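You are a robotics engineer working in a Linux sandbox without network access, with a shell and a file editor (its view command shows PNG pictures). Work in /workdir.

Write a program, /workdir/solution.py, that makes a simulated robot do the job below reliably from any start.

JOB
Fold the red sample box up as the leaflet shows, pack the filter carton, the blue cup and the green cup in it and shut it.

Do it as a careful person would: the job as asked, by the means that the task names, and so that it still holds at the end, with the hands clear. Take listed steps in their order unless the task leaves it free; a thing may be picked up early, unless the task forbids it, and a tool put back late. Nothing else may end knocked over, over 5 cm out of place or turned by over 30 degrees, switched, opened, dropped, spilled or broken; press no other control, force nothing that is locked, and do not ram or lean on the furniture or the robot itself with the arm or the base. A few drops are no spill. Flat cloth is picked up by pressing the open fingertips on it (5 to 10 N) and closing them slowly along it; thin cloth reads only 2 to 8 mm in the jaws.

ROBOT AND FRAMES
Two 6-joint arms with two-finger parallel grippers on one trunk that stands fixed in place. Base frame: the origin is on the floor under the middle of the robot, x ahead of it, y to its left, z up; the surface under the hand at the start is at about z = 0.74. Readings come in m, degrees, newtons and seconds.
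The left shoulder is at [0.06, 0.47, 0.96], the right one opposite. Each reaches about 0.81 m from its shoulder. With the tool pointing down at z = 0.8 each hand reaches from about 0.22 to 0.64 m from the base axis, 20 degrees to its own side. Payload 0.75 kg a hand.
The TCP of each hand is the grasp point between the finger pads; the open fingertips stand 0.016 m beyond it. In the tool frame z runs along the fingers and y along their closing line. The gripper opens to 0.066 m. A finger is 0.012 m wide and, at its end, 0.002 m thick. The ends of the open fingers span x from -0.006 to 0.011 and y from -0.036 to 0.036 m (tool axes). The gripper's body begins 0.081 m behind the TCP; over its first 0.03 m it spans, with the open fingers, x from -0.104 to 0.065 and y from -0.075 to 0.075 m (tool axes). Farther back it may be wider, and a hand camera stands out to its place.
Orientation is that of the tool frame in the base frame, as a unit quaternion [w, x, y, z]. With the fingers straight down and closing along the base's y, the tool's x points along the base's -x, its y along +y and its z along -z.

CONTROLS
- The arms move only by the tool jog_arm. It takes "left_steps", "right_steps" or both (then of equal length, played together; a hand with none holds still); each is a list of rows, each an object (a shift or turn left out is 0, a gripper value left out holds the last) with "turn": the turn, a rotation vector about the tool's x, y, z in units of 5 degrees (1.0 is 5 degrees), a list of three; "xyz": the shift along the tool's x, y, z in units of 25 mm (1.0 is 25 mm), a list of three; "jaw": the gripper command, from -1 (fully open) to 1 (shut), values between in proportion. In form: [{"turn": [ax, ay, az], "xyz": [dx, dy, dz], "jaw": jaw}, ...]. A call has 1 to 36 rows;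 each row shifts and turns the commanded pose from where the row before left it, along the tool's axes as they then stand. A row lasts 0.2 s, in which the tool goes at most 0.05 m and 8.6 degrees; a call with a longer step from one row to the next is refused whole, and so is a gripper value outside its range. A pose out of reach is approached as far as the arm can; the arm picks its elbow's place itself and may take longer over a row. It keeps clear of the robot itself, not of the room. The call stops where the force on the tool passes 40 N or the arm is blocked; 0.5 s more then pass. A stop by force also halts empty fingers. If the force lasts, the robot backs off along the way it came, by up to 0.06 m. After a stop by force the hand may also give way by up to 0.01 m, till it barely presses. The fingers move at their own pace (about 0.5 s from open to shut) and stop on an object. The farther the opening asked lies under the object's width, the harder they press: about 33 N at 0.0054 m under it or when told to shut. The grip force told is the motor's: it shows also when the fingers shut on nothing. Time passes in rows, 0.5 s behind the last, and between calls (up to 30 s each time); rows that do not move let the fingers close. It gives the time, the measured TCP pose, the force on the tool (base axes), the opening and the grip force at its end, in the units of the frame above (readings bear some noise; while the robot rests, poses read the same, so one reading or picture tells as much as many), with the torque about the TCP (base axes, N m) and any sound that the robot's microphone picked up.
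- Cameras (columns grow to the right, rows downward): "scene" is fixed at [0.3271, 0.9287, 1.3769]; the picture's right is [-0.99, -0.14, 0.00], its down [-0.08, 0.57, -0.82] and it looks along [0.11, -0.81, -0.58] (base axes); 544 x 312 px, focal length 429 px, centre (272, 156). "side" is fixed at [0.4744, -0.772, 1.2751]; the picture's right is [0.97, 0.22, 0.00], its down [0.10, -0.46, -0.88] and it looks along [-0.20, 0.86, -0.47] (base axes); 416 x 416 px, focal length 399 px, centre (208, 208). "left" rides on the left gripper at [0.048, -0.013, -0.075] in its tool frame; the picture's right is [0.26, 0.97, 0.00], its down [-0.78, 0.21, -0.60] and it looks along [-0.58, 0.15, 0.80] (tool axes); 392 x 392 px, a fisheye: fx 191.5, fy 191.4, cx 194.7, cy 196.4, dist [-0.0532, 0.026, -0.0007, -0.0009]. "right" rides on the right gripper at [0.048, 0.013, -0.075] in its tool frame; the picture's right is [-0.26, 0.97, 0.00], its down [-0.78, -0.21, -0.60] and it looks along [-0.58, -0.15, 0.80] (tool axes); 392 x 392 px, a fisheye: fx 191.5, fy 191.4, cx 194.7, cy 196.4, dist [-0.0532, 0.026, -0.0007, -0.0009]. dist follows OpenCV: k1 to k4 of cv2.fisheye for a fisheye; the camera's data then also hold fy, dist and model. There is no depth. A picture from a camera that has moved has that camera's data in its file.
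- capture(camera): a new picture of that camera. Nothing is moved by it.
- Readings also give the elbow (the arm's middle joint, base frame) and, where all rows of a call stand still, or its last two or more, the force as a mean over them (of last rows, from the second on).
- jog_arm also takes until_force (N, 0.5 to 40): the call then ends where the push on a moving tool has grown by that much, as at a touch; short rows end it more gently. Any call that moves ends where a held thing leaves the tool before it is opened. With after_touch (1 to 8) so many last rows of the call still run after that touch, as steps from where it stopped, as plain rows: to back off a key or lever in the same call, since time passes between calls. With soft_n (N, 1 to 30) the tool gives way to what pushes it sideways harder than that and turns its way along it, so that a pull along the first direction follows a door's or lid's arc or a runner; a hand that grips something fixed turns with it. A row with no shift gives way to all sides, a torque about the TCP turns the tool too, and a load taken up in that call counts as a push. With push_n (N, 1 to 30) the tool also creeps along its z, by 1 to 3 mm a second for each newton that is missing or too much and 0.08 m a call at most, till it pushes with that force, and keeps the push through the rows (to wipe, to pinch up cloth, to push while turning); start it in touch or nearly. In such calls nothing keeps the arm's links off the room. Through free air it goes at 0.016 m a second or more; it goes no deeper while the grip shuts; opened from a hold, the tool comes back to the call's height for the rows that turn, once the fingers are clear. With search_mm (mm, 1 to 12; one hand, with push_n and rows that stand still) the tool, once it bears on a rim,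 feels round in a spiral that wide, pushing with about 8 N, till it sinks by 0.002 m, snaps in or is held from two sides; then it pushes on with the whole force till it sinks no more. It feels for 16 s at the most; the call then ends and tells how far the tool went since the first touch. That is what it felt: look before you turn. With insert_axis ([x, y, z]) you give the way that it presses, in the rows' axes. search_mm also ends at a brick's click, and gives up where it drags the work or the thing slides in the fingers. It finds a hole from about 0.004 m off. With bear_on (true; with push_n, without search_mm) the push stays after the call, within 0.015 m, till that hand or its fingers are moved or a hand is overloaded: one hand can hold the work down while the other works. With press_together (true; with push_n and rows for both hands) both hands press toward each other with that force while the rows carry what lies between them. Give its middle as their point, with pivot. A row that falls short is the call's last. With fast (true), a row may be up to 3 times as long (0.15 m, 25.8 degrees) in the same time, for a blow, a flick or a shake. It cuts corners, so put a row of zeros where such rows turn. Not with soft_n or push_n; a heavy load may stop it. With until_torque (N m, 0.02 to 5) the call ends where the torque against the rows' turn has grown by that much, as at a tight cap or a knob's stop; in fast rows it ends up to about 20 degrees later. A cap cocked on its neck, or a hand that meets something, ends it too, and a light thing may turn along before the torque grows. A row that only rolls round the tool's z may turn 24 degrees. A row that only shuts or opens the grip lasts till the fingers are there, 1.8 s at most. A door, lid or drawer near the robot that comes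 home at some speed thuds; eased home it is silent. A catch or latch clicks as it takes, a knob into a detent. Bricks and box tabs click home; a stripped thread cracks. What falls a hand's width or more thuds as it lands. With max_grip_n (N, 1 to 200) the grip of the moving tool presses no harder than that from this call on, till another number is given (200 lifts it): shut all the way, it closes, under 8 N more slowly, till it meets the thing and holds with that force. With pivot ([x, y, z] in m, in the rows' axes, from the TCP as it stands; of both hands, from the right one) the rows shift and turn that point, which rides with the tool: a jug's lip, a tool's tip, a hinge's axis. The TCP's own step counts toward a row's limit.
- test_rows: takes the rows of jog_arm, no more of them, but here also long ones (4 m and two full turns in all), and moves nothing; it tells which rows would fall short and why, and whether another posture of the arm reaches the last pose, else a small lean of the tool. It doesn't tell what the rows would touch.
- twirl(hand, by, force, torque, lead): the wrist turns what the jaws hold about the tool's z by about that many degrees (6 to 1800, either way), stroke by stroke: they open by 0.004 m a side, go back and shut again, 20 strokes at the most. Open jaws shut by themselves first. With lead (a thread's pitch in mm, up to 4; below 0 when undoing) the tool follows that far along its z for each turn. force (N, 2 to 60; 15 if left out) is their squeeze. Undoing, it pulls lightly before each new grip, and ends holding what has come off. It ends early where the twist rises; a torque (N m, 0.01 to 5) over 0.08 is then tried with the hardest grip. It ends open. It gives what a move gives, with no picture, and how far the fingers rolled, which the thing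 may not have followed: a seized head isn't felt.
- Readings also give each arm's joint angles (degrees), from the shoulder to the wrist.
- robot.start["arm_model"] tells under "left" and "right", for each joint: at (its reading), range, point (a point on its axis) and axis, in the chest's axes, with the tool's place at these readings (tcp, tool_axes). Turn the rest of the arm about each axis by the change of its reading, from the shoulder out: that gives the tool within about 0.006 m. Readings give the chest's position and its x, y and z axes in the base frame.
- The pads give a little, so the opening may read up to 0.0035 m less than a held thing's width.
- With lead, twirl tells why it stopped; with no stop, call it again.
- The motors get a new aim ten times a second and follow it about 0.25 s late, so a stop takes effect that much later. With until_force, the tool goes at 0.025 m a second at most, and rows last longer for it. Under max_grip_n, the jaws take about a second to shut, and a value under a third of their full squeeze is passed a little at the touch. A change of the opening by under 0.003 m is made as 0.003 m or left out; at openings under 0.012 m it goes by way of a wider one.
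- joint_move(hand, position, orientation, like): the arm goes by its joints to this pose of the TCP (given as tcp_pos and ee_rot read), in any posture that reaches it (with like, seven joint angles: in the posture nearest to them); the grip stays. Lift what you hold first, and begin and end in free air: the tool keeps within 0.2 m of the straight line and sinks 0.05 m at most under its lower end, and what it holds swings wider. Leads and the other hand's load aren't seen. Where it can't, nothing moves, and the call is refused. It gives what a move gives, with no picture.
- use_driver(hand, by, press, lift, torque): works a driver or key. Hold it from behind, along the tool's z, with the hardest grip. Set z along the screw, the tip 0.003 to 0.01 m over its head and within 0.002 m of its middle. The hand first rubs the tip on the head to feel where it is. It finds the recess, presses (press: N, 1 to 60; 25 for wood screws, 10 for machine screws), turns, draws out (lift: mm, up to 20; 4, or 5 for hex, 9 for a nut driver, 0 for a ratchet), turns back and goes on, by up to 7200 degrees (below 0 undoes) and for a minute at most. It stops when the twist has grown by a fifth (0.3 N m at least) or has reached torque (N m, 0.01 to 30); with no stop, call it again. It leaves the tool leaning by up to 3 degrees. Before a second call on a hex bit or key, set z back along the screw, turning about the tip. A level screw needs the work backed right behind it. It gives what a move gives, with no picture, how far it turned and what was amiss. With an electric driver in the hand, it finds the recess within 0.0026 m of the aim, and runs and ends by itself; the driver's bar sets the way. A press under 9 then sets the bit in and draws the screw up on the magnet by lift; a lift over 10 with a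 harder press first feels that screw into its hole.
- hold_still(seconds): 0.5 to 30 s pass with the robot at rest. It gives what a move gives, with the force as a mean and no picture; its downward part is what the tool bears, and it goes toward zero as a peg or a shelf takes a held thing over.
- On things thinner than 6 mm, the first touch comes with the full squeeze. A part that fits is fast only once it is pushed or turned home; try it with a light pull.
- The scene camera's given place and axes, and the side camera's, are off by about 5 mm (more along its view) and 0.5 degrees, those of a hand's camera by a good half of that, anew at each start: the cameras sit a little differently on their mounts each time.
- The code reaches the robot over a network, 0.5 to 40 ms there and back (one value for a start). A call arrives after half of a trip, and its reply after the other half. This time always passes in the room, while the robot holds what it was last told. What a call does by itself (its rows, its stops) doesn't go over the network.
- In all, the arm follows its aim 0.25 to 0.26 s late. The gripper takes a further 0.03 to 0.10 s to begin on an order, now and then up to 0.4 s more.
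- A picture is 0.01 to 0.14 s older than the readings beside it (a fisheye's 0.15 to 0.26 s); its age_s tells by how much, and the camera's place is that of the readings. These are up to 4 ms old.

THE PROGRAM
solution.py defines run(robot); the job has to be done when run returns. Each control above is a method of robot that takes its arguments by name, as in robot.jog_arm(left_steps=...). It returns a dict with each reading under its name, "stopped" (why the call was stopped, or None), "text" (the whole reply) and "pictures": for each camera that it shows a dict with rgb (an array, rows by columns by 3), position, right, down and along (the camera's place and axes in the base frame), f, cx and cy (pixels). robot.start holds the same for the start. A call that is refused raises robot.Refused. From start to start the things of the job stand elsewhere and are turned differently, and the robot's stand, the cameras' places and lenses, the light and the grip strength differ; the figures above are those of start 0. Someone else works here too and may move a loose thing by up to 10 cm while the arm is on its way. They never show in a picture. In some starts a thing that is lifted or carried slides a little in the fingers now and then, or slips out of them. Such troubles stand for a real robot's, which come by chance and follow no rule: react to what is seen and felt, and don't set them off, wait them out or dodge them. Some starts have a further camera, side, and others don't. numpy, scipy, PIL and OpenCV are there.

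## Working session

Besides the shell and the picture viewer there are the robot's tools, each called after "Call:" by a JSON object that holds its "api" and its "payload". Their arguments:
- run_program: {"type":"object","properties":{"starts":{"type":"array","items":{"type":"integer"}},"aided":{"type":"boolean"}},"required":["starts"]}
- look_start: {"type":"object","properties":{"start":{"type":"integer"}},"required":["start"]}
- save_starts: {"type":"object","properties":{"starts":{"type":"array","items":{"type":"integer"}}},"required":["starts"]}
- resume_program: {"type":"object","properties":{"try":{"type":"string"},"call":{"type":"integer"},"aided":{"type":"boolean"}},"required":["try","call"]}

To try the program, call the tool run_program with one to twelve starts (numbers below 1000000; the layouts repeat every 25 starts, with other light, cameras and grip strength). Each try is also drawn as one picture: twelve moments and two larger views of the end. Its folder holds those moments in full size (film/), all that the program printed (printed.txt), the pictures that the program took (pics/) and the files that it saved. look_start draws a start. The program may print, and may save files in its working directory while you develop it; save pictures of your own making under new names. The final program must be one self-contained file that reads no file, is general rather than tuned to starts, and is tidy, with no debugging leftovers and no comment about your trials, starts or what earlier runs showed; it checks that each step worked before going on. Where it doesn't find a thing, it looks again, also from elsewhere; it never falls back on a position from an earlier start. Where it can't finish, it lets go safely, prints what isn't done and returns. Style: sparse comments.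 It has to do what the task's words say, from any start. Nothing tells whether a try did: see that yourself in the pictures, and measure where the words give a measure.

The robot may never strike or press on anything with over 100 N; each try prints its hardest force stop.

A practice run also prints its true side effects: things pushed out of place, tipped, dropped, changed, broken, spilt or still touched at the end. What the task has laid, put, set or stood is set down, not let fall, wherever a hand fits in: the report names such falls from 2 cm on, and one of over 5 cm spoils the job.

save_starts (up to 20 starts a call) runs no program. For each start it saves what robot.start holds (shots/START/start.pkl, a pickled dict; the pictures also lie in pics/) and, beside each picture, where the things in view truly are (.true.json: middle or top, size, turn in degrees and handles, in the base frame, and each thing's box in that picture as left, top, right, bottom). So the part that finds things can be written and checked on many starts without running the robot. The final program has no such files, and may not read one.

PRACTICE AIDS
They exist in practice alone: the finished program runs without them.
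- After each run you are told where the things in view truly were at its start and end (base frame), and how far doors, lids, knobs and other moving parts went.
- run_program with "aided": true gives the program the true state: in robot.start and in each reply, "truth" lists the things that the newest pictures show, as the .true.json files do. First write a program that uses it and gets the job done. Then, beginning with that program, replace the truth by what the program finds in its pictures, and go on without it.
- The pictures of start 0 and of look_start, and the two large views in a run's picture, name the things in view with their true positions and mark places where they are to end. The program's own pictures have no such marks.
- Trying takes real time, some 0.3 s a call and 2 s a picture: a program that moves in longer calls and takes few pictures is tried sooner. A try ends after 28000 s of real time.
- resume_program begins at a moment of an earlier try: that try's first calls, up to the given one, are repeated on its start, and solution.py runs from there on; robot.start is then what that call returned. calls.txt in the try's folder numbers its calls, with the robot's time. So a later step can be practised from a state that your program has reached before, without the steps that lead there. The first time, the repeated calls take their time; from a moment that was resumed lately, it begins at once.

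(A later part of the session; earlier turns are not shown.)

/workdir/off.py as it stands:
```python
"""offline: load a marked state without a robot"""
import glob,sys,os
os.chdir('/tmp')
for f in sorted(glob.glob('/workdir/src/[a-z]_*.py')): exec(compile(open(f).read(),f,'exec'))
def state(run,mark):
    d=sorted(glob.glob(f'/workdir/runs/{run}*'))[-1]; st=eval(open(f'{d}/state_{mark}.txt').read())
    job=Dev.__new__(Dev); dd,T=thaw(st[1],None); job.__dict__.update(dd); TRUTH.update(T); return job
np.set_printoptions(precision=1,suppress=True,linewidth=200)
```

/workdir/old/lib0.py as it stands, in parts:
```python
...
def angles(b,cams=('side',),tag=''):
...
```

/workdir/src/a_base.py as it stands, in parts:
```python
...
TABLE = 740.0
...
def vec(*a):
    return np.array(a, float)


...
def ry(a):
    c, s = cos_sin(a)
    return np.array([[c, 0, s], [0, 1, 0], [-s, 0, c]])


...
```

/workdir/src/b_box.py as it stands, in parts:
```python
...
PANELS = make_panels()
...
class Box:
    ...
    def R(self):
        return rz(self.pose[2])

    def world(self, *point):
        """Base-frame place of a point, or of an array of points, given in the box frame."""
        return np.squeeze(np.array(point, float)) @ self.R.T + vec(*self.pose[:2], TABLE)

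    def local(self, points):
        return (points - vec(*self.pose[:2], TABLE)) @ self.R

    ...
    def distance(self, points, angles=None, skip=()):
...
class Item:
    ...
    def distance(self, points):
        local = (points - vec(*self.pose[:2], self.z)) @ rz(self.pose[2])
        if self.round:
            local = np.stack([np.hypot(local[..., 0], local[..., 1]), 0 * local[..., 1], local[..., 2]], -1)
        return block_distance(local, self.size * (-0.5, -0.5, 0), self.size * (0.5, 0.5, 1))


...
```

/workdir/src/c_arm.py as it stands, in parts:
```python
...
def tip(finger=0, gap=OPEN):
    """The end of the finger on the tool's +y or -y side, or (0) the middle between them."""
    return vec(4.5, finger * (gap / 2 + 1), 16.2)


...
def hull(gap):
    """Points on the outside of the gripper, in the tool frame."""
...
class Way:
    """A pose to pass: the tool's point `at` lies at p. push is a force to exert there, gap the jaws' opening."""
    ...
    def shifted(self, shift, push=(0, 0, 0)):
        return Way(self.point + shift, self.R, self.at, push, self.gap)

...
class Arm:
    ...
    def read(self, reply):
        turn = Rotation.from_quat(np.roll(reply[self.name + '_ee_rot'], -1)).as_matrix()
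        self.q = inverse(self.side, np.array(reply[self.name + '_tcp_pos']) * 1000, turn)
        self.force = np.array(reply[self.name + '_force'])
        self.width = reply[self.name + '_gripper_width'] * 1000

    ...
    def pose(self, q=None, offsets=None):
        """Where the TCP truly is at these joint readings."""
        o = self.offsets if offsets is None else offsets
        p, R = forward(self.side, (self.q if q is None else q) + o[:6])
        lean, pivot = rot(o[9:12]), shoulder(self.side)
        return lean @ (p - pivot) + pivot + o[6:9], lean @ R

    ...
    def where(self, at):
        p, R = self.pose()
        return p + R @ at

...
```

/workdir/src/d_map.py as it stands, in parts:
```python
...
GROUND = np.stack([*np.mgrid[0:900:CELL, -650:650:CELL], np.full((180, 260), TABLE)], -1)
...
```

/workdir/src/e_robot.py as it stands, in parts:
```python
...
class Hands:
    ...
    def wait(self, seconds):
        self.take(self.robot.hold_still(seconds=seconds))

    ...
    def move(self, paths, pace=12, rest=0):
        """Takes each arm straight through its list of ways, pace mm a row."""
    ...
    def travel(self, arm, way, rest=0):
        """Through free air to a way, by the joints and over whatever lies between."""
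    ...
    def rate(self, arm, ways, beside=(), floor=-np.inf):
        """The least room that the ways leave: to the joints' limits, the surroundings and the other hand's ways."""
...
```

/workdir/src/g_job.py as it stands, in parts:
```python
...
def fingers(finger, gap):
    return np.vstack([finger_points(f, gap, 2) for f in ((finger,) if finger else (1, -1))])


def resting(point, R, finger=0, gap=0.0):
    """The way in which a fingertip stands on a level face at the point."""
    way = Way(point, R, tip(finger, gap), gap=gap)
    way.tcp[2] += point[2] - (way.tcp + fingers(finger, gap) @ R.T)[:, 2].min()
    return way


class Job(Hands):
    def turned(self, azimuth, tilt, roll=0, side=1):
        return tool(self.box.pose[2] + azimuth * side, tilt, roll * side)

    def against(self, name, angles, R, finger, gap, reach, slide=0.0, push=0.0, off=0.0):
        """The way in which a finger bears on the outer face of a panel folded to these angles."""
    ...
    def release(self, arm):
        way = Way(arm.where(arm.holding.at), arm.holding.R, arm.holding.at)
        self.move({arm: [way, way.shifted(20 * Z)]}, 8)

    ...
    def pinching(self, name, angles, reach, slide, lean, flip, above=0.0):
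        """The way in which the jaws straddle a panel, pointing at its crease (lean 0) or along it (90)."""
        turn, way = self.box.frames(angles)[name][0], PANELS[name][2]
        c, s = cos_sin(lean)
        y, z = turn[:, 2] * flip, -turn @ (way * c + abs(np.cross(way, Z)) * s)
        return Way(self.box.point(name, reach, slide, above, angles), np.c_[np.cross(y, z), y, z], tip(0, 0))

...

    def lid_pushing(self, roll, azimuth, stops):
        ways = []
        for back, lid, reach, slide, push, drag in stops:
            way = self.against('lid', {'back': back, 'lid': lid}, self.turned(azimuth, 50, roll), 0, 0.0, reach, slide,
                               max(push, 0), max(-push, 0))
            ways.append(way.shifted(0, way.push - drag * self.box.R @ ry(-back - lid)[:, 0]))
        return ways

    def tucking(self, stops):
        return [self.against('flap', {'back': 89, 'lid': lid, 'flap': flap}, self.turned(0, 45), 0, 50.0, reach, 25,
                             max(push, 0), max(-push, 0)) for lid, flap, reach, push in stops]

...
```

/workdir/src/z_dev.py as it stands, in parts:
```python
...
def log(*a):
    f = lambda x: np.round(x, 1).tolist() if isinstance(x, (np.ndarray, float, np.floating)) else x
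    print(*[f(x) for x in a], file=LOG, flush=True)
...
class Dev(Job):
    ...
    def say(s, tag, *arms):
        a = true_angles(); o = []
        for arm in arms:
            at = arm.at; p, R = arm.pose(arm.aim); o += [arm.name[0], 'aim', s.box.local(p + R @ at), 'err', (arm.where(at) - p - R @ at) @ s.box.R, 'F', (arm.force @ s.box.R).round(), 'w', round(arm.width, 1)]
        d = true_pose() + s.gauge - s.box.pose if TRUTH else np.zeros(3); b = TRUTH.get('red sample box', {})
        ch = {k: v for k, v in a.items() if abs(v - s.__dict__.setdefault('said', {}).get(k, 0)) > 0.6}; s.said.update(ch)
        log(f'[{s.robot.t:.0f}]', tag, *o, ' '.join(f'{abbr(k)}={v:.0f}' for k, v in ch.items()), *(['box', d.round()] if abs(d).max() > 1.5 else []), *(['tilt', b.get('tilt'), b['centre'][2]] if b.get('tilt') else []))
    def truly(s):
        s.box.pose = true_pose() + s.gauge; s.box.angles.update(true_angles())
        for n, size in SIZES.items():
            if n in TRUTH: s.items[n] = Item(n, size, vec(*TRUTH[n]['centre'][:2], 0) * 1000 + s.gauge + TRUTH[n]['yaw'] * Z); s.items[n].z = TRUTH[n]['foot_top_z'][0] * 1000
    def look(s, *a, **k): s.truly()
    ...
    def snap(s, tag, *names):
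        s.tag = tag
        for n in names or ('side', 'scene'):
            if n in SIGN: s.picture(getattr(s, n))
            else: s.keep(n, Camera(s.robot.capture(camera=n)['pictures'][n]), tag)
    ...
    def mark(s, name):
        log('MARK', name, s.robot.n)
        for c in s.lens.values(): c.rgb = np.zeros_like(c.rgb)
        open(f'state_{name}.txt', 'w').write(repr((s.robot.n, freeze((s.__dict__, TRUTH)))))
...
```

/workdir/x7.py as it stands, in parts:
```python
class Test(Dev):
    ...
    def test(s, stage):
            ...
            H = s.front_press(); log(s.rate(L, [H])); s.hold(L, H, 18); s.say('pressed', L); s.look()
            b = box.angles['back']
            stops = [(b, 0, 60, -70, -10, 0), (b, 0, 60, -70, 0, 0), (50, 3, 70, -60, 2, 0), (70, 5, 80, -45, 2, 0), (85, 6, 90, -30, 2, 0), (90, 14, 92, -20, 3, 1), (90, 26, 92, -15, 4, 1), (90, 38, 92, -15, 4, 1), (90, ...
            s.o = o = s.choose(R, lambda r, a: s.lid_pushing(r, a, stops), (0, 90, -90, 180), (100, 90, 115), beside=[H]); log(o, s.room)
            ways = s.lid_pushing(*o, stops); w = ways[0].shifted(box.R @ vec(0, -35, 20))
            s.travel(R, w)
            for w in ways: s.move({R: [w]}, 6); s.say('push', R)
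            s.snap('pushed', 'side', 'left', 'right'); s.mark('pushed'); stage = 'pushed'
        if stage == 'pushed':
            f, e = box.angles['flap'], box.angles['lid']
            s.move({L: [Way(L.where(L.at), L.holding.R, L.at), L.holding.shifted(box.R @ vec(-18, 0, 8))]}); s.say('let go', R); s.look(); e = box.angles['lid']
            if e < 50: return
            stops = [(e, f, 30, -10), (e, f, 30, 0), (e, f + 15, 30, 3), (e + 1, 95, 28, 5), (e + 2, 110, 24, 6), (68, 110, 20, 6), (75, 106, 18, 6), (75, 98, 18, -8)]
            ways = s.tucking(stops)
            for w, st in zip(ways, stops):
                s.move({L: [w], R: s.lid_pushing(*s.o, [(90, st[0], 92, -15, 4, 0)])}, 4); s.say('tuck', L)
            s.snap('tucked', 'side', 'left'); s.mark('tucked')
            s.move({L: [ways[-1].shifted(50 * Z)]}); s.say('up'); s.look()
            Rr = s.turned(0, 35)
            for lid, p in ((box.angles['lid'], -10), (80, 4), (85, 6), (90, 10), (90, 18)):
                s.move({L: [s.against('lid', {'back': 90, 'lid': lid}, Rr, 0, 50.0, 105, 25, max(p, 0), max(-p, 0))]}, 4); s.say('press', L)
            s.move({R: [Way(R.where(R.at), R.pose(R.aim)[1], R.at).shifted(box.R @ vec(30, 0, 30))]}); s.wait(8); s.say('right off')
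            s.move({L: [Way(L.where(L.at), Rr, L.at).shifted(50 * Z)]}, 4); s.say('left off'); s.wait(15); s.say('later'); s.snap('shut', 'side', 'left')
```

View /workdir/v/a.png

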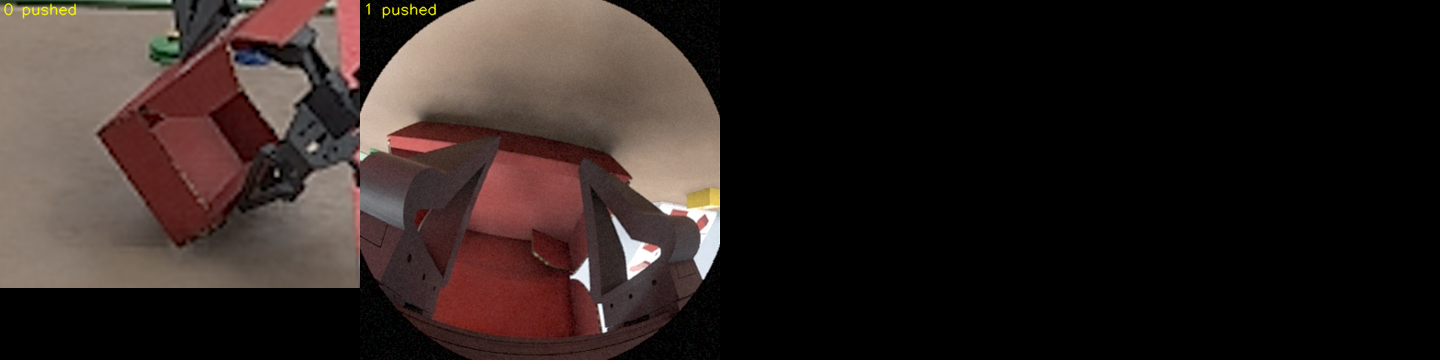

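```bash
cd /workdir
cat > t18.py <<'EOF'
from off import *
job=state('049','placed'); job.items={}; job.stand=np.full(GROUND.shape[:2],500.); job.truly(); job.items={}
box=job.box; L,R=job.arms
print(box.angles)
def dense(g): return np.vstack([hull(g),fingers(0,g)])
for flap in (67,85):
 for flip in (1,-1):
  for lean in (0,-20,-30,-40):
   o=[]
   for y in (45,55,65):
    w=job.pinching('front',{'front':90},12,y,lean,flip,2.8)
    w=job.pinching('front',{'front':90},35,y,lean,flip,2.8); 
    pts=w.tcp+dense(22.)@w.R.T
    side=box.distance(pts,skip=[k for k in PANELS if k!=('side',1)]).min()
    pts=np.vstack([pts-w.R[:,2]*d for d in (0,15,30)])
    m=[l for l in range(20,80,2) if box.distance(pts,{'back':90,'lid':l,'flap':flap},skip=[k for k in PANELS if k not in ('lid','flap',('wing',1))]).min()<3][0]
    o.append((y,round(side),m,round(job.rate(L,[w]))))
   print(flap,flip,lean,o, box.local(w.point))
EOF
python3 t18.py
```

```text
{'base': 0.0, 'front': 89.5, 'top': 79.9, 'inner': 99.1, 'back': 32.3, 'lid': -0.5, 'flap': 66.7, ('side', 1): 88.8, ('front ear', 1): 89.6, ('back ear', 1): 86.0, ('wing', 1): 85.0, ('side', -1): 88.8, ('front ear', -1): 90.2, ('back ear', -1): 86.1, ('wing', -1): 85.7}
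67 1 0 [(45, 36, 20, 17), (55, 26, 20, 20), (65, 16, 20, 23)] [-61.3  65.   36.5]
67 1 -20 [(45, 40, 20, -41), (55, 30, 20, -41), (65, 20, 20, -16)] [-61.3  65.   36.5]
67 1 -30 [(45, 41, 20, -41), (55, 31, 20, -41), (65, 21, 20, -41)] [-61.3  65.   36.5]
67 1 -40 [(45, 41, 22, -41), (55, 31, 22, -41), (65, 21, 22, -41)] [-61.3  65.   36.5]
67 -1 0 [(45, 34, 20, 20), (55, 24, 20, 23), (65, 15, 20, 26)] [-61.3  65.   36.5]
67 -1 -20 [(45, 41, 20, -41), (55, 31, 20, -20), (65, 21, 20, -6)] [-61.3  65.   36.5]
67 -1 -30 [(45, 42, 20, -41), (55, 32, 20, -41), (65, 22, 20, -41)] [-61.3  65.   36.5]
67 -1 -40 [(45, 42, 20, -41), (55, 32, 20, -41), (65, 22, 20, -41)] [-61.3  65.   36.5]
85 1 0 [(45, 36, 20, 17), (55, 26, 20, 20), (65, 16, 20, 23)] [-61.3  65.   36.5]
85 1 -20 [(45, 40, 20, -41), (55, 30, 20, -41), (65, 20, 20, -16)] [-61.3  65.   36.5]
85 1 -30 [(45, 41, 20, -41), (55, 31, 20, -41), (65, 21, 20, -41)] [-61.3  65.   36.5]
85 1 -40 [(45, 41, 20, -41), (55, 31, 20, -41), (65, 21, 20, -41)] [-61.3  65.   36.5]
85 -1 0 [(45, 34, 20, 20), (55, 24, 20, 23), (65, 15, 20, 26)] [-61.3  65.   36.5]
85 -1 -20 [(45, 41, 20, -41), (55, 31, 20, -20), (65, 21, 20, -6)] [-61.3  65.   36.5]
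85 -1 -30 [(45, 42, 20, -41), (55, 32, 20, -41), (65, 22, 20, -41)] [-61.3  65.   36.5]
85 -1 -40 [(45, 42, 20, -41), (55, 32, 20, -41), (65, 22, 20, -41)] [-61.3  65.   36.5]
```

```bash
cd /workdir && sed -i 's/(0,-20,-30,-40)/(20,30,40,50)/; s/for y in (45,55,65)/for y in (35,45,55,65)/' t18.py && python3 t18.py
```

```text
{'base': 0.0, 'front': 89.5, 'top': 79.9, 'inner': 99.1, 'back': 32.3, 'lid': -0.5, 'flap': 66.7, ('side', 1): 88.8, ('front ear', 1): 89.6, ('back ear', 1): 86.0, ('wing', 1): 85.0, ('side', -1): 88.8, ('front ear', -1): 90.2, ('back ear', -1): 86.1, ('wing', -1): 85.7}
67 1 20 [(35, 34, 20, 30), (45, 25, 20, 30), (55, 17, 20, 30), (65, 8, 20, 30)] [-61.3  65.   36.5]
67 1 30 [(35, 25, 20, 30), (45, 18, 20, 30), (55, 11, 20, 30), (65, 4, 20, 30)] [-61.3  65.   36.5]
67 1 40 [(35, 16, 20, 30), (45, 11, 20, 30), (55, 4, 20, 30), (65, -1, 30, 30)] [-61.3  65.   36.5]
67 1 50 [(35, 7, 22, 30), (45, 2, 24, 30), (55, -1, 34, 30), (65, -1, 40, 30)] [-61.3  65.   36.5]
67 -1 20 [(35, 29, 20, 30), (45, 21, 20, 30), (55, 14, 20, 30), (65, 6, 20, 30)] [-61.3  65.   36.5]
67 -1 30 [(35, 21, 20, 30), (45, 14, 20, 30), (55, 7, 20, 30), (65, 1, 20, 30)] [-61.3  65.   36.5]
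67 -1 40 [(35, 11, 20, 30), (45, 6, 20, 30), (55, 1, 28, 30), (65, -1, 28, 30)] [-61.3  65.   36.5]
67 -1 50 [(35, 2, 20, 9), (45, -1, 28, 9), (55, -1, 34, 9), (65, -1, 44, 9)] [-61.3  65.   36.5]
85 1 20 [(35, 34, 20, 30), (45, 25, 20, 30), (55, 17, 20, 30), (65, 8, 20, 30)] [-61.3  65.   36.5]
85 1 30 [(35, 25, 20, 30), (45, 18, 20, 30), (55, 11, 20, 30), (65, 4, 20, 30)] [-61.3  65.   36.5]
85 1 40 [(35, 16, 20, 30), (45, 11, 20, 30), (55, 4, 20, 30), (65, -1, 30, 30)] [-61.3  65.   36.5]
85 1 50 [(35, 7, 22, 30), (45, 2, 24, 30), (55, -1, 34, 30), (65, -1, 40, 30)] [-61.3  65.   36.5]
85 -1 20 [(35, 29, 20, 30), (45, 21, 20, 30), (55, 14, 20, 30), (65, 6, 20, 30)] [-61.3  65.   36.5]
85 -1 30 [(35, 21, 20, 30), (45, 14, 20, 30), (55, 7, 20, 30), (65, 1, 20, 30)] [-61.3  65.   36.5]
85 -1 40 [(35, 11, 20, 30), (45, 6, 20, 30), (55, 1, 30, 30), (65, -1, 34, 30)] [-61.3  65.   36.5]
85 -1 50 [(35, 2, 20, 9), (45, -1, 30, 9), (55, -1, 30, 9), (65, -1, 44, 9)] [-61.3  65.   36.5]
```

```bash
cd /workdir && python3 - <<'EOF'
import re
s=open('x7.py').read()
s=re.sub(r"stops = \[\(b, 0, 60.*", "stops = [(b, 0, 106, -65, -12, 0), (b, 0, 106, -65, 0, 0), (50, 3, 102, -55, 2, 1), (70, 5, 98, -40, 2, 1), (85, 6, 94, -25, 2, 1), (90, 14, 91, -20, 3, 2), (90, 26, 89, -15, 4, 2), (90, 38, 87, -15, 4, 2), (90, 48, 86, -15, 4, 2), (90, 56, 85, -15, 4, 2), (90, 63, 84, -15, 4, 2)]", s)
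s=s.replace("st[0], 92,","st[0], 84,")
open('x7.py','w').write(s)
EOF
./mk x7.py 049 placed
```

```text
runs/049_start2 MARK placed 367
```

Call:
{"api": "resume_program", "payload": {"try": "049_start2", "call": 367, "aided": true}}

```text
start 2: the program ran to its end; ended at 783 s after 42 calls; force stops 0; side effects: sample box front is still touched; sample box lid is still touched; picture: runs/051_start2/film.png
truly, at the start (base frame, m): red sample box middle [0.388, -0.023, 0.741], turned -85.0 degrees; filter carton middle [0.5, 0.246, 0.755], turned 0.0 degrees; red sample box inside top [0.39, -0.023, 0.743], turned -85.0 degrees; blue cup middle [0.348, -0.228, 0.756], turned -110.0 degrees; green cup middle [0.498, -0.216, 0.754], turned 70.0 degrees; red sample box right side middle [0.399, -0.139, 0.741], turned to 0.0 degrees (shut 90.0, open 0.0); red sample box left side middle [0.378, 0.093, 0.741], turned to 0.0 degrees (shut 90.0, open 0.0); red sample box right back ear middle [0.486, -0.131, 0.741], turned to 0.0 degrees (shut 90.0, open 0.0); red sample box left front ear middle [0.289, 0.085, 0.741], turned to -0.0 degrees (shut 90.0, open 0.0); red sample box right front ear middle [0.309, -0.146, 0.741], turned to -0.0 degrees (shut 90.0, open 0.0); red sample box front wall middle [0.3, -0.031, 0.741], turned to -0.0 degrees (shut 90.0, open 0.0); red sample box left back ear middle [0.466, 0.1, 0.741], turned to 0.0 degrees (shut 90.0, open 0.0); red sample box wall top middle [0.272, -0.033, 0.741], turned to -0.0 degrees (shut 90.0, open 0.0); red sample box right lid wing middle [0.572, -0.112, 0.741], turned to 0.0 degrees (shut 90.0, open 0.0); red sample box inner wall middle [0.245, -0.035, 0.741], turned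 to -0.0 degrees (shut 90.0, open 0.0); red sample box back wall middle [0.477, -0.015, 0.741], turned to -0.0 degrees (shut 90.0, open 0.0)
truly, at the end (base frame, m): red sample box middle [0.283, -0.01, 0.741], turned -128.0 degrees; filter carton middle [0.5, 0.246, 0.755], turned 0.0 degrees; red sample box inside top [0.284, -0.011, 0.743], turned -128.0 degrees; blue cup middle [0.328, -0.451, 0.756], turned -134.0 degrees; green cup middle [0.417, -0.451, 0.754], turned 42.0 degrees; red sample box lid middle [0.364, -0.072, 0.839], turned to 30.1 degrees (shut 90.0, open 0.0); red sample box lid flap middle [0.356, -0.067, 0.908], turned to 64.2 degrees (shut 90.0, open 0.0); red sample box right lid wing middle [0.295, -0.131, 0.844], turned to 85.7 degrees (shut 90.0, open 0.0); red sample box wall top middle [0.235, 0.027, 0.791], turned to 80.1 degrees (shut 90.0, open 0.0); red sample box inner wall middle [0.238, 0.025, 0.768], turned to 99.0 degrees (shut 90.0, open 0.0); red sample box front wall middle [0.232, 0.029, 0.766], turned to 89.5 degrees (shut 90.0, open 0.0); red sample box back wall middle [0.346, -0.059, 0.761], turned to 52.3 degrees (shut 90.0, open 0.0); red sample box right back ear middle [0.293, -0.099, 0.767], turned to 86.2 degrees (shut 90.0, open 0.0); red sample box left lid wing middle [0.404, 0.008, 0.844], turned to 85.0 degrees (shut 90.0, open 0.0); red sample box left side middle [0.34, 0.063, 0.766], turned to 88.7 degrees (shut 90.0, open 0.0); red sample box right front ear middle [0.196, -0.022, 0.767], turned to 89.6 degrees (shut 90.0, open 0.0)
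truly, parts that move: red sample box right side turns from 90 (shut) to 0 (open) degrees: 0 at the start, 0 to 88.8 on the way, 88.7 at the end; red sample box left side turns from 90 (shut) to 0 (open) degrees: 0 at the start, 0 to 88.8 on the way, 88.7 at the end; red sample box right back ear turns from 90 (shut) to 0 (open) degrees: 0 at the start, 0 to 90.1 on the way, 86.2 at the end; red sample box left front ear turns from 90 (shut) to 0 (open) degrees: -0 at the start, -0 to 90.7 on the way, 89.6 at the end; red sample box right front ear turns from 90 (shut) to 0 (open) degrees: -0 at the start, -0 to 89.6 on the way, 89.6 at the end; red sample box front wall turns from 90 (shut) to 0 (open) degrees: -0 at the start, -0 to 90.5 on the way, 89.5 at the end; red sample box left back ear turns from 90 (shut) to 0 (open) degrees: 0 at the start, 0 to 90 on the way, 86.2 at the end; red sample box wall top turns from 90 (shut) to 0 (open) degrees: -0 at the start, -0 to 80.1 on the way, 80.1 at the end
```

```bash
cd /workdir && ./L; python3 show.py side,left -c 4 -s 360
```

```text
30
[705] pressed l aim [-61.0, 25.0, 55.9] err [0.7, 2.5, -0.8] F [-2.0, 2.0, 20.0] w 50.4 feL=91 inner=99 front=90 back=32
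[0, 100] 30
[712] push r aim [226.0, -65.0, 35.3] err [0.4, 1.5, 0.2] F [-9.0, -7.0, 6.0] w 0.0 
[714] push r aim [219.6, -65.0, 45.5] err [-0.3, 1.6, -2.8] F [14.0, 8.0, -8.0] w 0.0 
[716] push r aim [180.0, -55.0, 103.1] err [-5.0, 3.0, -2.1] F [12.0, 7.0, -7.0] w 0.0 feL=90 front=90 lid=2 box [3.0, 1.0, 2.0]
[719] push r aim [124.9, -40.0, 137.2] err [-2.6, 2.2, -0.4] F [10.0, 9.0, -5.0] w 0.0 beL=88 back=72 beR=88 lid=5 box [3.0, 1.0, 2.0] tilt 1 0.7
[721] push r aim [81.9, -25.0, 144.6] err [-3.4, 1.0, -1.1] F [11.0, 11.0, -5.0] w 0.0 back=86 beR=89 lid=7 box [3.0, 1.0, 2.0] tilt 1 0.7
[723] push r aim [52.7, -20.0, 141.5] err [-0.8, -0.0, -1.8] F [10.0, 8.0, -4.0] w 0.0 feL=91 front=90 back=90 beR=90 lid=14 box [3.0, 1.0, 2.0] tilt 1 0.7
[724] push r aim [31.1, -15.0, 133.5] err [-2.0, -0.8, -2.0] F [9.0, 9.0, -6.0] w 0.0 lid=26 box [3.0, 1.0, 2.0] tilt 2 0.7
[726] push r aim [14.5, -15.0, 122.2] err [-1.5, -1.0, -3.2] F [3.0, 2.0, 5.0] w 0.0 feL=90 front=90 lid=40 box [3.0, 1.0, 1.0] tilt 1 0.7
[727] push r aim [3.8, -15.0, 112.2] err [0.8, -1.5, -2.2] F [4.0, 2.0, 5.0] w 0.0 wL=86 lid=49 box [3.0, 1.0, 1.0] tilt 1 0.7
[728] push r aim [-3.3, -15.0, 102.8] err [1.5, -0.9, -2.3] F [2.0, 0.0, 6.0] w 0.0 wL=87 lid=57 wR=87 box [3.0, 1.0, 1.0]
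[728] push r aim [-8.2, -15.0, 93.9] err [8.2, 1.0, 3.5] F [4.0, 1.0, 8.0] w 0.0 lid=58 flap=66 box [3.0, 1.0, 1.0]
MARK pushed 386
[730] let go r aim [-8.2, -15.0, 93.9] err [2.6, -0.5, -2.1] F [3.0, 1.0, 4.0] w 0.0 beL=90 lid=54 flap=64 box [-21.0, 6.0, -1.0]
[734] tuck l aim [-61.4, 25.0, 118.8] err [-0.6, 0.4, -0.0] F [1.0, -1.0, -8.0] w 50.4 beL=87 back=60 beR=87 wL=85 lid=31 wR=86 box [-80.0, 59.0, -16.0]
[735] tuck l aim [-56.5, 25.0, 110.1] err [-0.8, 0.7, 0.9] F [-9.0, 8.0, 4.0] w 50.4  box [-80.0, 59.0, -16.0]
[736] tuck l aim [-51.5, 25.0, 102.3] err [3.2, 4.7, -1.1] F [-7.0, 8.0, 5.0] w 50.4  box [-80.0, 59.0, -16.0]
[737] tuck l aim [-46.9, 25.0, 97.9] err [7.2, 7.8, -2.0] F [-8.0, 9.0, 3.0] w 50.4 lid=32 box [-79.0, 59.0, -16.0]
[738] tuck l aim [-41.3, 25.0, 96.7] err [10.7, 10.7, 0.4] F [-7.0, 10.0, 2.0] w 50.4  box [-79.0, 59.0, -16.0]
[740] tuck l aim [-49.3, 25.0, 76.9] err [11.4, 10.2, 2.7] F [1.0, -1.0, 4.0] w 50.4 beL=86 back=52 beR=86 lid=48 box [-80.0, 59.0, -15.0]
[741] tuck l aim [-53.3, 25.0, 65.0] err [10.6, 10.7, 3.9] F [1.0, -2.0, 4.0] w 50.4 beL=87 back=60 beR=87 lid=38 box [-80.0, 64.0, -15.0]
[742] tuck l aim [-63.2, 25.0, 66.9] err [1.3, 0.8, -0.4] F [9.0, -10.0, -8.0] w 50.4  box [-80.0, 64.0, -15.0]
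MARK tucked 397
[744] up  box [-80.0, 64.0, -15.0]
[747] press l aim [14.1, 25.0, 144.8] err [0.9, 0.9, 1.0] F [12.0, -8.0, -4.0] w 50.4 
[752] press l aim [-38.5, 25.0, 74.0] err [-2.2, 2.7, -3.8] F [2.0, -2.0, 4.0] w 50.4 
[753] press l aim [-40.2, 25.0, 64.7] err [-3.5, 3.5, -7.2] F [-0.0, 0.0, 4.0] w 50.4 
[754] press l aim [-41.0, 25.0, 55.2] err [-4.7, 4.3, -4.8] F [-0.0, -0.0, 4.0] w 50.4 back=60
[755] press l aim [-41.0, 25.0, 55.2] err [-4.8, 4.3, -4.9] F [0.0, 1.0, 4.0] w 50.4 
[765] right off beL=86 back=53 beR=86 lid=30
[768] left off 
[783] later 
END 409 783.1 real 35
```

View /workdir/v/a.png

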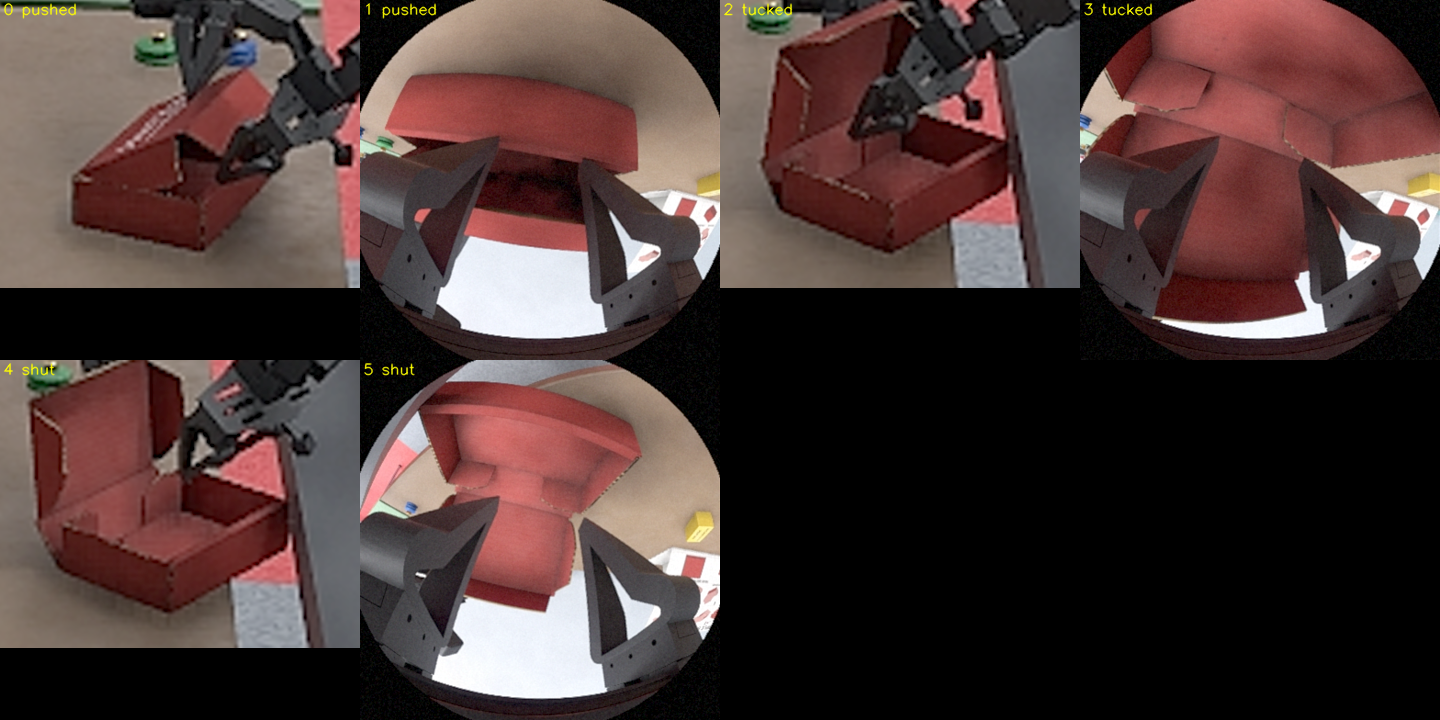

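```bash
cd /workdir && python3 - <<'EOF'
import re
s=open('x7.py').read()
s=s.replace(", (90, 56, 85, -15, 4, 2), (90, 63, 84, -15, 4, 2)]", ", (90, 53, 85, -15, 4, 2)]")
i=s.index("        if stage == 'pushed'")
s=s[:i]+'''        if stage == 'pushed':
            s.wait(5); w = Way(R.where(R.at), R.pose(R.aim)[1], R.at); s.move({R: [w.shifted(0, -6*Z)]}); s.say('vertical', R)
            h = Way(L.where(L.at), L.holding.R, L.at); s.move({L: [h.shifted(2*Z), h.shifted(box.R @ vec(-35, 0, 3))]}, 6); s.say('let go', R)
            s.wait(3); s.say('stays', R)
            for lid in (60, 66): s.move({R: [s.lid_pushing(*s.o, [(90, lid, 85, -15, 0, 0)])[0].shifted(0, -5*Z)]}, 4); s.say('down', R)
            s.look(); s.snap('ajar', 'side', 'left'); s.mark('ajar'); stage = 'ajar'
        if stage == 'ajar':
            f, e = box.angles['flap'], box.angles['lid']
            if e < 50: return
            stops = [(e, f, 30, -10), (e, f, 30, 0), (e, f + 12, 29, 3), (e, f + 24, 28, 4), (e, 100, 26, 5), (e, 110, 24, 6), (70, 110, 20, 6), (75, 106, 18, 6), (75, 98, 18, -8)]
            ways = s.tucking(stops)
            for w, st in zip(ways, stops):
                s.move({L: [w], R: s.lid_pushing(*s.o, [(90, st[0], 85, -15, 5, -2)])}, 4); s.say('tuck', L)
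            s.snap('tucked', 'side', 'left'); s.mark('tucked')
            s.move({L: [ways[-1].shifted(50 * Z)]}); s.say('up'); s.look()
            for lid, p in ((80, 6), (85, 8), (90, 12), (90, 18)):
                s.move({R: s.lid_pushing(*s.o, [(90, lid, 85, -15, p, 0)])}, 4); s.say('press', R)
            s.wait(8); s.move({R: [Way(R.where(R.at), R.pose(R.aim)[1], R.at).shifted(40*Z)]}, 4); s.say('right off')
            s.wait(15); s.say('later'); s.snap('shut', 'side', 'left')
'''
open('x7.py','w').write(s)
EOF
./mk x7.py 049 placed
```

```text
runs/049_start2 MARK placed 367
```

Call:
{"api": "resume_program", "payload": {"try": "049_start2", "call": 367, "aided": true}}

```text
start 2: the program ran to its end; ended at 742 s after 26 calls; force stops 0; side effects: sample box lid is still touched; picture: runs/052_start2/film.png
truly, at the start (base frame, m): red sample box middle [0.388, -0.023, 0.741], turned -85.0 degrees; filter carton middle [0.5, 0.246, 0.755], turned 0.0 degrees; red sample box inside top [0.39, -0.023, 0.743], turned -85.0 degrees; blue cup middle [0.348, -0.228, 0.756], turned -110.0 degrees; green cup middle [0.498, -0.216, 0.754], turned 70.0 degrees; red sample box right side middle [0.399, -0.139, 0.741], turned to 0.0 degrees (shut 90.0, open 0.0); red sample box left side middle [0.378, 0.093, 0.741], turned to 0.0 degrees (shut 90.0, open 0.0); red sample box right back ear middle [0.486, -0.131, 0.741], turned to 0.0 degrees (shut 90.0, open 0.0); red sample box left front ear middle [0.289, 0.085, 0.741], turned to -0.0 degrees (shut 90.0, open 0.0); red sample box right front ear middle [0.309, -0.146, 0.741], turned to -0.0 degrees (shut 90.0, open 0.0); red sample box front wall middle [0.3, -0.031, 0.741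], turned to -0.0 degrees (shut 90.0, open 0.0); red sample box left back ear middle [0.466, 0.1, 0.741], turned to 0.0 degrees (shut 90.0, open 0.0); red sample box wall top middle [0.272, -0.033, 0.741], turned to -0.0 degrees (shut 90.0, open 0.0); red sample box right lid wing middle [0.572, -0.112, 0.741], turned to 0.0 degrees (shut 90.0, open 0.0); red sample box inner wall middle [0.245, -0.035, 0.741], turned to -0.0 degrees (shut 90.0, open 0.0); red sample box back wall middle [0.477, -0.015, 0.741], turned to -0.0 degrees (shut 90.0, open 0.0)
truly, at the end (base frame, m): red sample box middle [0.35, -0.066, 0.741], turned -118.0 degrees; filter carton middle [0.5, 0.246, 0.755], turned 0.0 degrees; red sample box inside top [0.351, -0.067, 0.743], turned -118.0 degrees; blue cup middle [0.328, -0.451, 0.756], turned -134.0 degrees; green cup middle [0.417, -0.451, 0.754], turned 42.0 degrees; red sample box lid middle [0.366, -0.075, 0.829], turned to 49.1 degrees (shut 90.0, open 0.0); red sample box wall top middle [0.296, -0.038, 0.791], turned to 80.1 degrees (shut 90.0, open 0.0); red sample box front wall middle [0.293, -0.036, 0.766], turned to 89.5 degrees (shut 90.0, open 0.0); red sample box inner wall middle [0.299, -0.039, 0.768], turned to 99.0 degrees (shut 90.0, open 0.0); red sample box lid flap middle [0.311, -0.045, 0.858], turned to 66.3 degrees (shut 90.0, open 0.0); red sample box right lid wing middle [0.312, -0.146, 0.817], turned to 85.8 degrees (shut 90.0, open 0.0); red sample box back wall middle [0.406, -0.096, 0.766], turned to 90.5 degrees (shut 90.0, open 0.0); red sample box right back ear middle [0.373, -0.152, 0.767], turned to 90.0 degrees (shut 90.0, open 0.0); red sample box right front ear middle [0.266, -0.093, 0.767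], turned to 89.6 degrees (shut 90.0, open 0.0); red sample box left lid wing middle [0.395, 0.01, 0.817], turned to 85.6 degrees (shut 90.0, open 0.0); red sample box right side middle [0.306, -0.147, 0.766], turned to 88.7 degrees (shut 90.0, open 0.0)
truly, parts that move: red sample box right side turns from 90 (shut) to 0 (open) degrees: 0 at the start, 0 to 88.8 on the way, 88.7 at the end; red sample box left side turns from 90 (shut) to 0 (open) degrees: 0 at the start, 0 to 88.8 on the way, 88.7 at the end; red sample box right back ear turns from 90 (shut) to 0 (open) degrees: 0 at the start, 0 to 90.1 on the way, 90 at the end; red sample box left front ear turns from 90 (shut) to 0 (open) degrees: -0 at the start, -0 to 90.7 on the way, 89.6 at the end; red sample box right front ear turns from 90 (shut) to 0 (open) degrees: -0 at the start, -0 to 89.6 on the way, 89.6 at the end; red sample box front wall turns from 90 (shut) to 0 (open) degrees: -0 at the start, -0 to 90.5 on the way, 89.5 at the end; red sample box left back ear turns from 90 (shut) to 0 (open) degrees: 0 at the start, 0 to 90.1 on the way, 90 at the end; red sample box wall top turns from 90 (shut) to 0 (open) degrees: -0 at the start, -0 to 80.1 on the way, 80.1 at the end
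```

```bash
cd /workdir && ./L | tail -n +11; python3 show.py side,left -c 4 -s 340
```

```text
[726] push r aim [14.5, -15.0, 122.2] err [-1.2, 0.3, -3.7] F [3.0, 2.0, 5.0] w 0.0 feL=90 front=90 lid=41 box [3.0, 1.0, 2.0] tilt 1 0.7
[727] push r aim [3.8, -15.0, 112.2] err [0.8, -0.2, -2.9] F [4.0, 1.0, 5.0] w 0.0 wL=86 lid=50 box [3.0, 1.0, 2.0] tilt 1 0.7
[728] push r aim [-0.5, -15.0, 106.2] err [0.8, -0.1, -3.0] F [2.0, 0.0, 6.0] w 0.0 wL=87 lid=55 wR=87 box [3.0, 1.0, 2.0]
MARK pushed 385
[734] vertical r aim [-0.3, -15.7, 102.0] err [0.1, -0.0, -3.7] F [2.0, 1.0, 6.0] w 0.0 beL=90 lid=58 box [3.0, 1.0, 2.0]
[736] let go r aim [-0.3, -15.7, 102.0] err [-0.1, -0.5, -5.1] F [0.0, 1.0, 5.0] w 0.0 wL=86 lid=50 box [-14.0, 4.0, -4.0]
[740] stays r aim [-0.3, -15.7, 102.0] err [-0.5, -1.1, -5.7] F [1.0, 2.0, 5.0] w 0.0  box [-15.0, 4.0, -4.0]
[741] down r aim [-6.7, -15.0, 98.0] err [0.5, 0.1, -3.8] F [2.0, 1.0, 5.0] w 0.0 lid=49 wR=86 box [-25.0, 10.0, -5.0]
[742] down r aim [-11.3, -15.0, 90.5] err [1.5, -0.0, -3.7] F [2.0, -0.0, 6.0] w 0.0  box [-34.0, 15.0, -6.0]
MARK ajar 393
END 393 742.0 real 19
```

View /workdir/v/a.png

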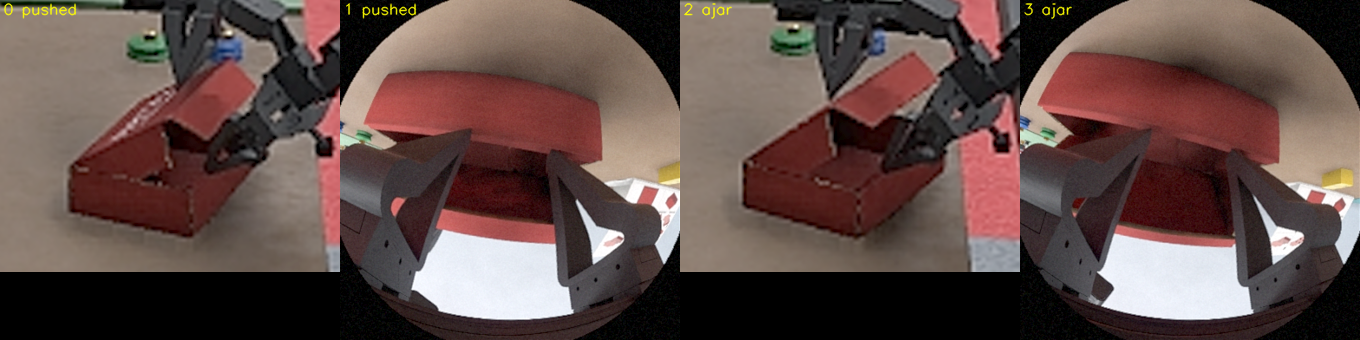

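```bash
cd /workdir
python3 - <<'EOF'
s=open('/workdir/src/g_job.py').read()
i=s.index("    def lid_pushing")
s=s[:i]+'''    def lid_pushing(self, azimuth, stops):
        ways = []
        for back, lid, reach, slide, roll, push, drag in stops:
            way = self.against('lid', {'back': back, 'lid': lid}, self.turned(azimuth, 50, roll), 1, 62.0, reach, slide,
                               max(push, 0), max(-push, 0))
            ways.append(way.shifted(0, way.push - drag * self.box.R @ ry(-back - lid)[:, 0]))
        return ways

    def tucking(self, stops):
        return [self.against('flap', {'back': 89, 'lid': lid, 'flap': flap}, self.turned(0, 45), 0, 50.0, reach, -15,
                             max(push, 0), max(-push, 0)) for lid, flap, reach, push in stops]

    def front_press(self):
        return resting(self.box.world(-62, 0, 52), self.turned(0, 53), 0, 50.0)
'''
open('/workdir/src/g_job.py','w').write(s)
EOF
cat > t19.py <<'EOF'
from off import *
job=state('049','placed'); job.items={}; job.stand=np.full(GROUND.shape[:2],500.); job.truly(); job.items={}
box=job.box; L,R=job.arms; H=job.front_press(); print(job.rate(L,[H]))
for az in (90,105):
 for sg in (1,-1):
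  print(az,sg)
  for st in [(32,0,85,-70,0,0,0),(50,3,78,-55,0,0,0),(70,5,70,-35,15,0,0),(90,14,60,-10,30,0,0),(90,38,52,0,45,0,0),(90,57,46,5,45,0,0),(90,75,46,5,35,0,0),(90,90,46,5,25,0,0)]:
    st=list(st); st[4]*=sg
    w=job.lid_pushing(az,[st])[0]; f=[box.local(w.tcp+w.R@tip(k,62.)) for k in (1,-1)]
    pts=w.tcp+np.vstack([hull(62.),fingers(-1,62.)])@w.R.T; ang={'back':st[0],'lid':st[1]}
    print(st[:2],f, round(job.rate(R,[w],[H])), box.distance(w.tcp+fingers(-1,62.)@w.R.T,ang).min().round(1), box.distance((w.tcp+hull(62.)@w.R.T)[hull(62.)[:,2]<-69],ang).min().round(), (pts[:,2].min()-TABLE).round())
EOF
python3 t19.py
```

```text
22.66085736172363
90 1
[32, 0] [array([200.9, -70. ,  35.2]), array([264.9, -70. ,  35.2])] 30 62.3 28.0 31.0
[50, 3] [array([188.4, -55. ,  66.7]), array([252.4, -55. ,  66.7])] 30 89.2 14.0 63.0
[70, 5] [array([132.8, -35. , 106.1]), array([194.6, -45.6,  93.4])] 30 90.9 8.0 89.0
[90, 14] [array([ 73.7, -10. , 114.8]), array([129.1, -30.6,  90.2])] 30 67.0 8.0 86.0
[90, 38] [array([37.2,  0. , 95.6]), array([ 82.5, -29.1,  60.9])] 26 14.5 6.0 57.0
[90, 57] [array([28.8,  5. , 80.7]), array([ 74. , -24.1,  46.1])] 26 2.1 2.0 43.0
[90, 75] [array([21.1,  5. , 68.1]), array([ 73.5, -18.6,  39.9])] 26 2.4 13.0 36.0
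[90, 90] [array([18. ,  5. , 56.1]), array([ 76. , -12.4,  35.4])] 26 6.3 14.0 31.0
90 -1
[32, 0] [array([200.9, -70. ,  35.2]), array([264.9, -70. ,  35.2])] 30 62.3 28.0 31.0
[50, 3] [array([188.4, -55. ,  66.7]), array([252.4, -55. ,  66.7])] 30 89.2 14.0 63.0
[70, 5] [array([142.9, -35. , 103.4]), array([204.8, -24.4, 116. ])] 30 89.6 9.0 99.0
[90, 14] [array([ 71.3, -10. , 114.2]), array([126.7,  10.6, 138.7])] 29 78.3 -1.0 110.0
[90, 38] [array([37.7,  0. , 95.9]), array([ 82.9,  29.1, 130.6])] 20 60.8 -1.0 92.0
[90, 57] [array([26.9,  5. , 77.8]), array([ 72.2,  34.1, 112.5])] 14 53.7 8.0 74.0
[90, 75] [array([20.8,  5. , 66.9]), array([73.2, 28.6, 95. ])] 19 40.7 19.0 63.0
[90, 90] [array([18. ,  5. , 56.1]), array([76. , 22.4, 76.9])] 21 24.7 20.0 52.0
105 1
[32, 0] [array([196.1, -70. ,  43. ]), array([257.9, -53.4,  43. ])] 30 58.1 33.0 39.0
[50, 3] [array([179.4, -55. ,  73.5]), array([241.2, -38.4,  73.5])] 30 82.9 25.0 69.0
[70, 5] [array([122.2, -35. , 108.9]), array([184.7, -29.3,  96.2])] 30 84.8 14.0 92.0
[90, 14] [array([ 59.6, -10. , 111.2]), array([118.4, -15.5,  86.7])] 30 56.6 5.0 83.0
[90, 38] [array([36.8, -0. , 95.2]), array([ 88. , -16.4,  60.6])] 30 20.1 16.0 57.0
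[90, 57] [array([28.5,  5. , 80.3]), array([ 79.8, -11.4,  45.7])] 30 10.4 17.0 42.0
[90, 75] [array([21. ,  5. , 67.8]), array([77.8, -4.2, 39.7])] 30 9.1 16.0 36.0
[90, 90] [array([18. ,  5. , 56.1]), array([78.5,  3.2, 35.4])] 30 10.7 10.0 31.0
105 -1
[32, 0] [array([196.1, -70. ,  43. ]), array([257.9, -53.4,  43. ])] 30 58.1 33.0 39.0
[50, 3] [array([179.4, -55. ,  73.5]), array([241.2, -38.4,  73.5])] 30 82.9 25.0 69.0
[70, 5] [array([131.8, -35. , 106.3]), array([188.8,  -8.7, 119. ])] 30 78.0 19.0 102.0
[90, 14] [array([ 61.6, -10. , 111.7]), array([109.8,  24.2, 136.3])] 30 60.9 5.0 108.0
[90, 38] [array([34.8, -0. , 93.7]), array([ 71. ,  39.8, 128.4])] 30 49.9 6.0 90.0
[90, 57] [array([26.7,  5. , 77.5]), array([ 62.9,  44.8, 112.2])] 27 48.8 22.0 74.0
[90, 75] [array([20.7,  5. , 66.7]), array([65.3, 41.4, 94.8])] 30 38.7 26.0 63.0
[90, 90] [array([18. ,  5. , 56.1]), array([69.5, 36.8, 76.9])] 30 22.1 21.0 52.0
```

```bash
cd /workdir && sed -i 's/0, 50.0, reach, -15,/0, 48.0, reach, -38,/; s/self.box.world(-62, 0, 52)/self.box.world(-62, -30, 52)/' src/g_job.py && python3 - <<'EOF'
s=open('x7.py').read()
i=s.index("            stops = [(b")
s=s[:i]+'''            stops = [(b, 0, 85, -70, 0, -12, 0), (b, 0, 85, -70, 0, 0, 0), (50, 3, 80, -62, 0, 2, 1), (70, 5, 72, -52, 15, 3, 1), (85, 6, 66, -45, 25, 3, 1), (90, 14, 61, -40, 35, 5, 2), (90, 26, 57, -36, 42, 6, 2), (90, 38, 54, -33, 45, 6, 2), (90, 48, 52, -31, 45, 6, 2), (90, 57, 50, -30, 45, 6, 2)]
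            ways = s.lid_pushing(100, stops); log(s.rate(R, ways, [H])); w = ways[0].shifted(box.R @ vec(0, -35, 20))
            s.travel(R, w)
            for w in ways: s.move({R: [w]}, 6); s.say('push', R)
            s.snap('pushed', 'side', 'left', 'right'); s.mark('pushed'); stage = 'pushed'
        if stage == 'pushed':
            s.wait(4); w = Way(R.where(R.at), R.pose(R.aim)[1], R.at); s.move({R: [w.shifted(0, -6*Z)]}); s.say('vertical', R)
            h = Way(L.where(L.at), L.holding.R, L.at); s.move({L: [h.shifted(3*Z), h.shifted(box.R @ vec(-35, 0, 4))]}, 6); s.say('let go', R)
            s.look(); s.snap('ajar', 'side', 'left'); s.mark('ajar'); stage = 'ajar'
        if stage == 'ajar':
            f, e = box.angles['flap'], box.angles['lid']
            if e < 45: return
            stops = [(e, f, 30, -15), (e, f, 30, 0), (e, f + 12, 29, 3), (e + 1, f + 24, 28, 4), (e + 2, 100, 26, 5), (e + 4, 112, 24, 6), (65, 112, 22, 6), (70, 112, 20, 6), (76, 108, 18, 6), (76, 98, 18, -8)]
            ways = s.tucking(stops); log(s.rate(L, ways)); s.move({L: [ways[0].shifted(box.R @ vec(-10, 0, -10))]})
            for w, st in zip(ways, stops):
                s.move({L: [w], R: s.lid_pushing(100, [(90, st[0], 50, -30, 45, 5, 0)])}, 4); s.say('tuck', L)
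            s.snap('tucked', 'side', 'left'); s.mark('tucked')
            s.move({L: [ways[-1].shifted(40 * Z)]}); s.say('up'); s.look()
            Rr = s.turned(0, 35)
            for lid, p in ((box.angles['lid'], -10), (80, 4), (85, 6), (90, 10), (90, 18)):
                s.move({L: [s.against('lid', {'back': 90, 'lid': lid}, Rr, 0, 48.0, 105, -10, max(p, 0), max(-p, 0))]}, 4); s.say('press', L)
            s.move({R: [Way(R.where(R.at), R.pose(R.aim)[1], R.at).shifted(box.R @ vec(20, -20, 40))]}); s.wait(8); s.say('right off')
            s.move({L: [Way(L.where(L.at), Rr, L.at).shifted(50 * Z)]}, 4); s.say('left off'); s.wait(15); s.say('later'); s.snap('shut', 'side', 'left')
'''
open('x7.py','w').write(s)
EOF
./mk x7.py 049 placed
```

```text
runs/049_start2 MARK placed 367
```

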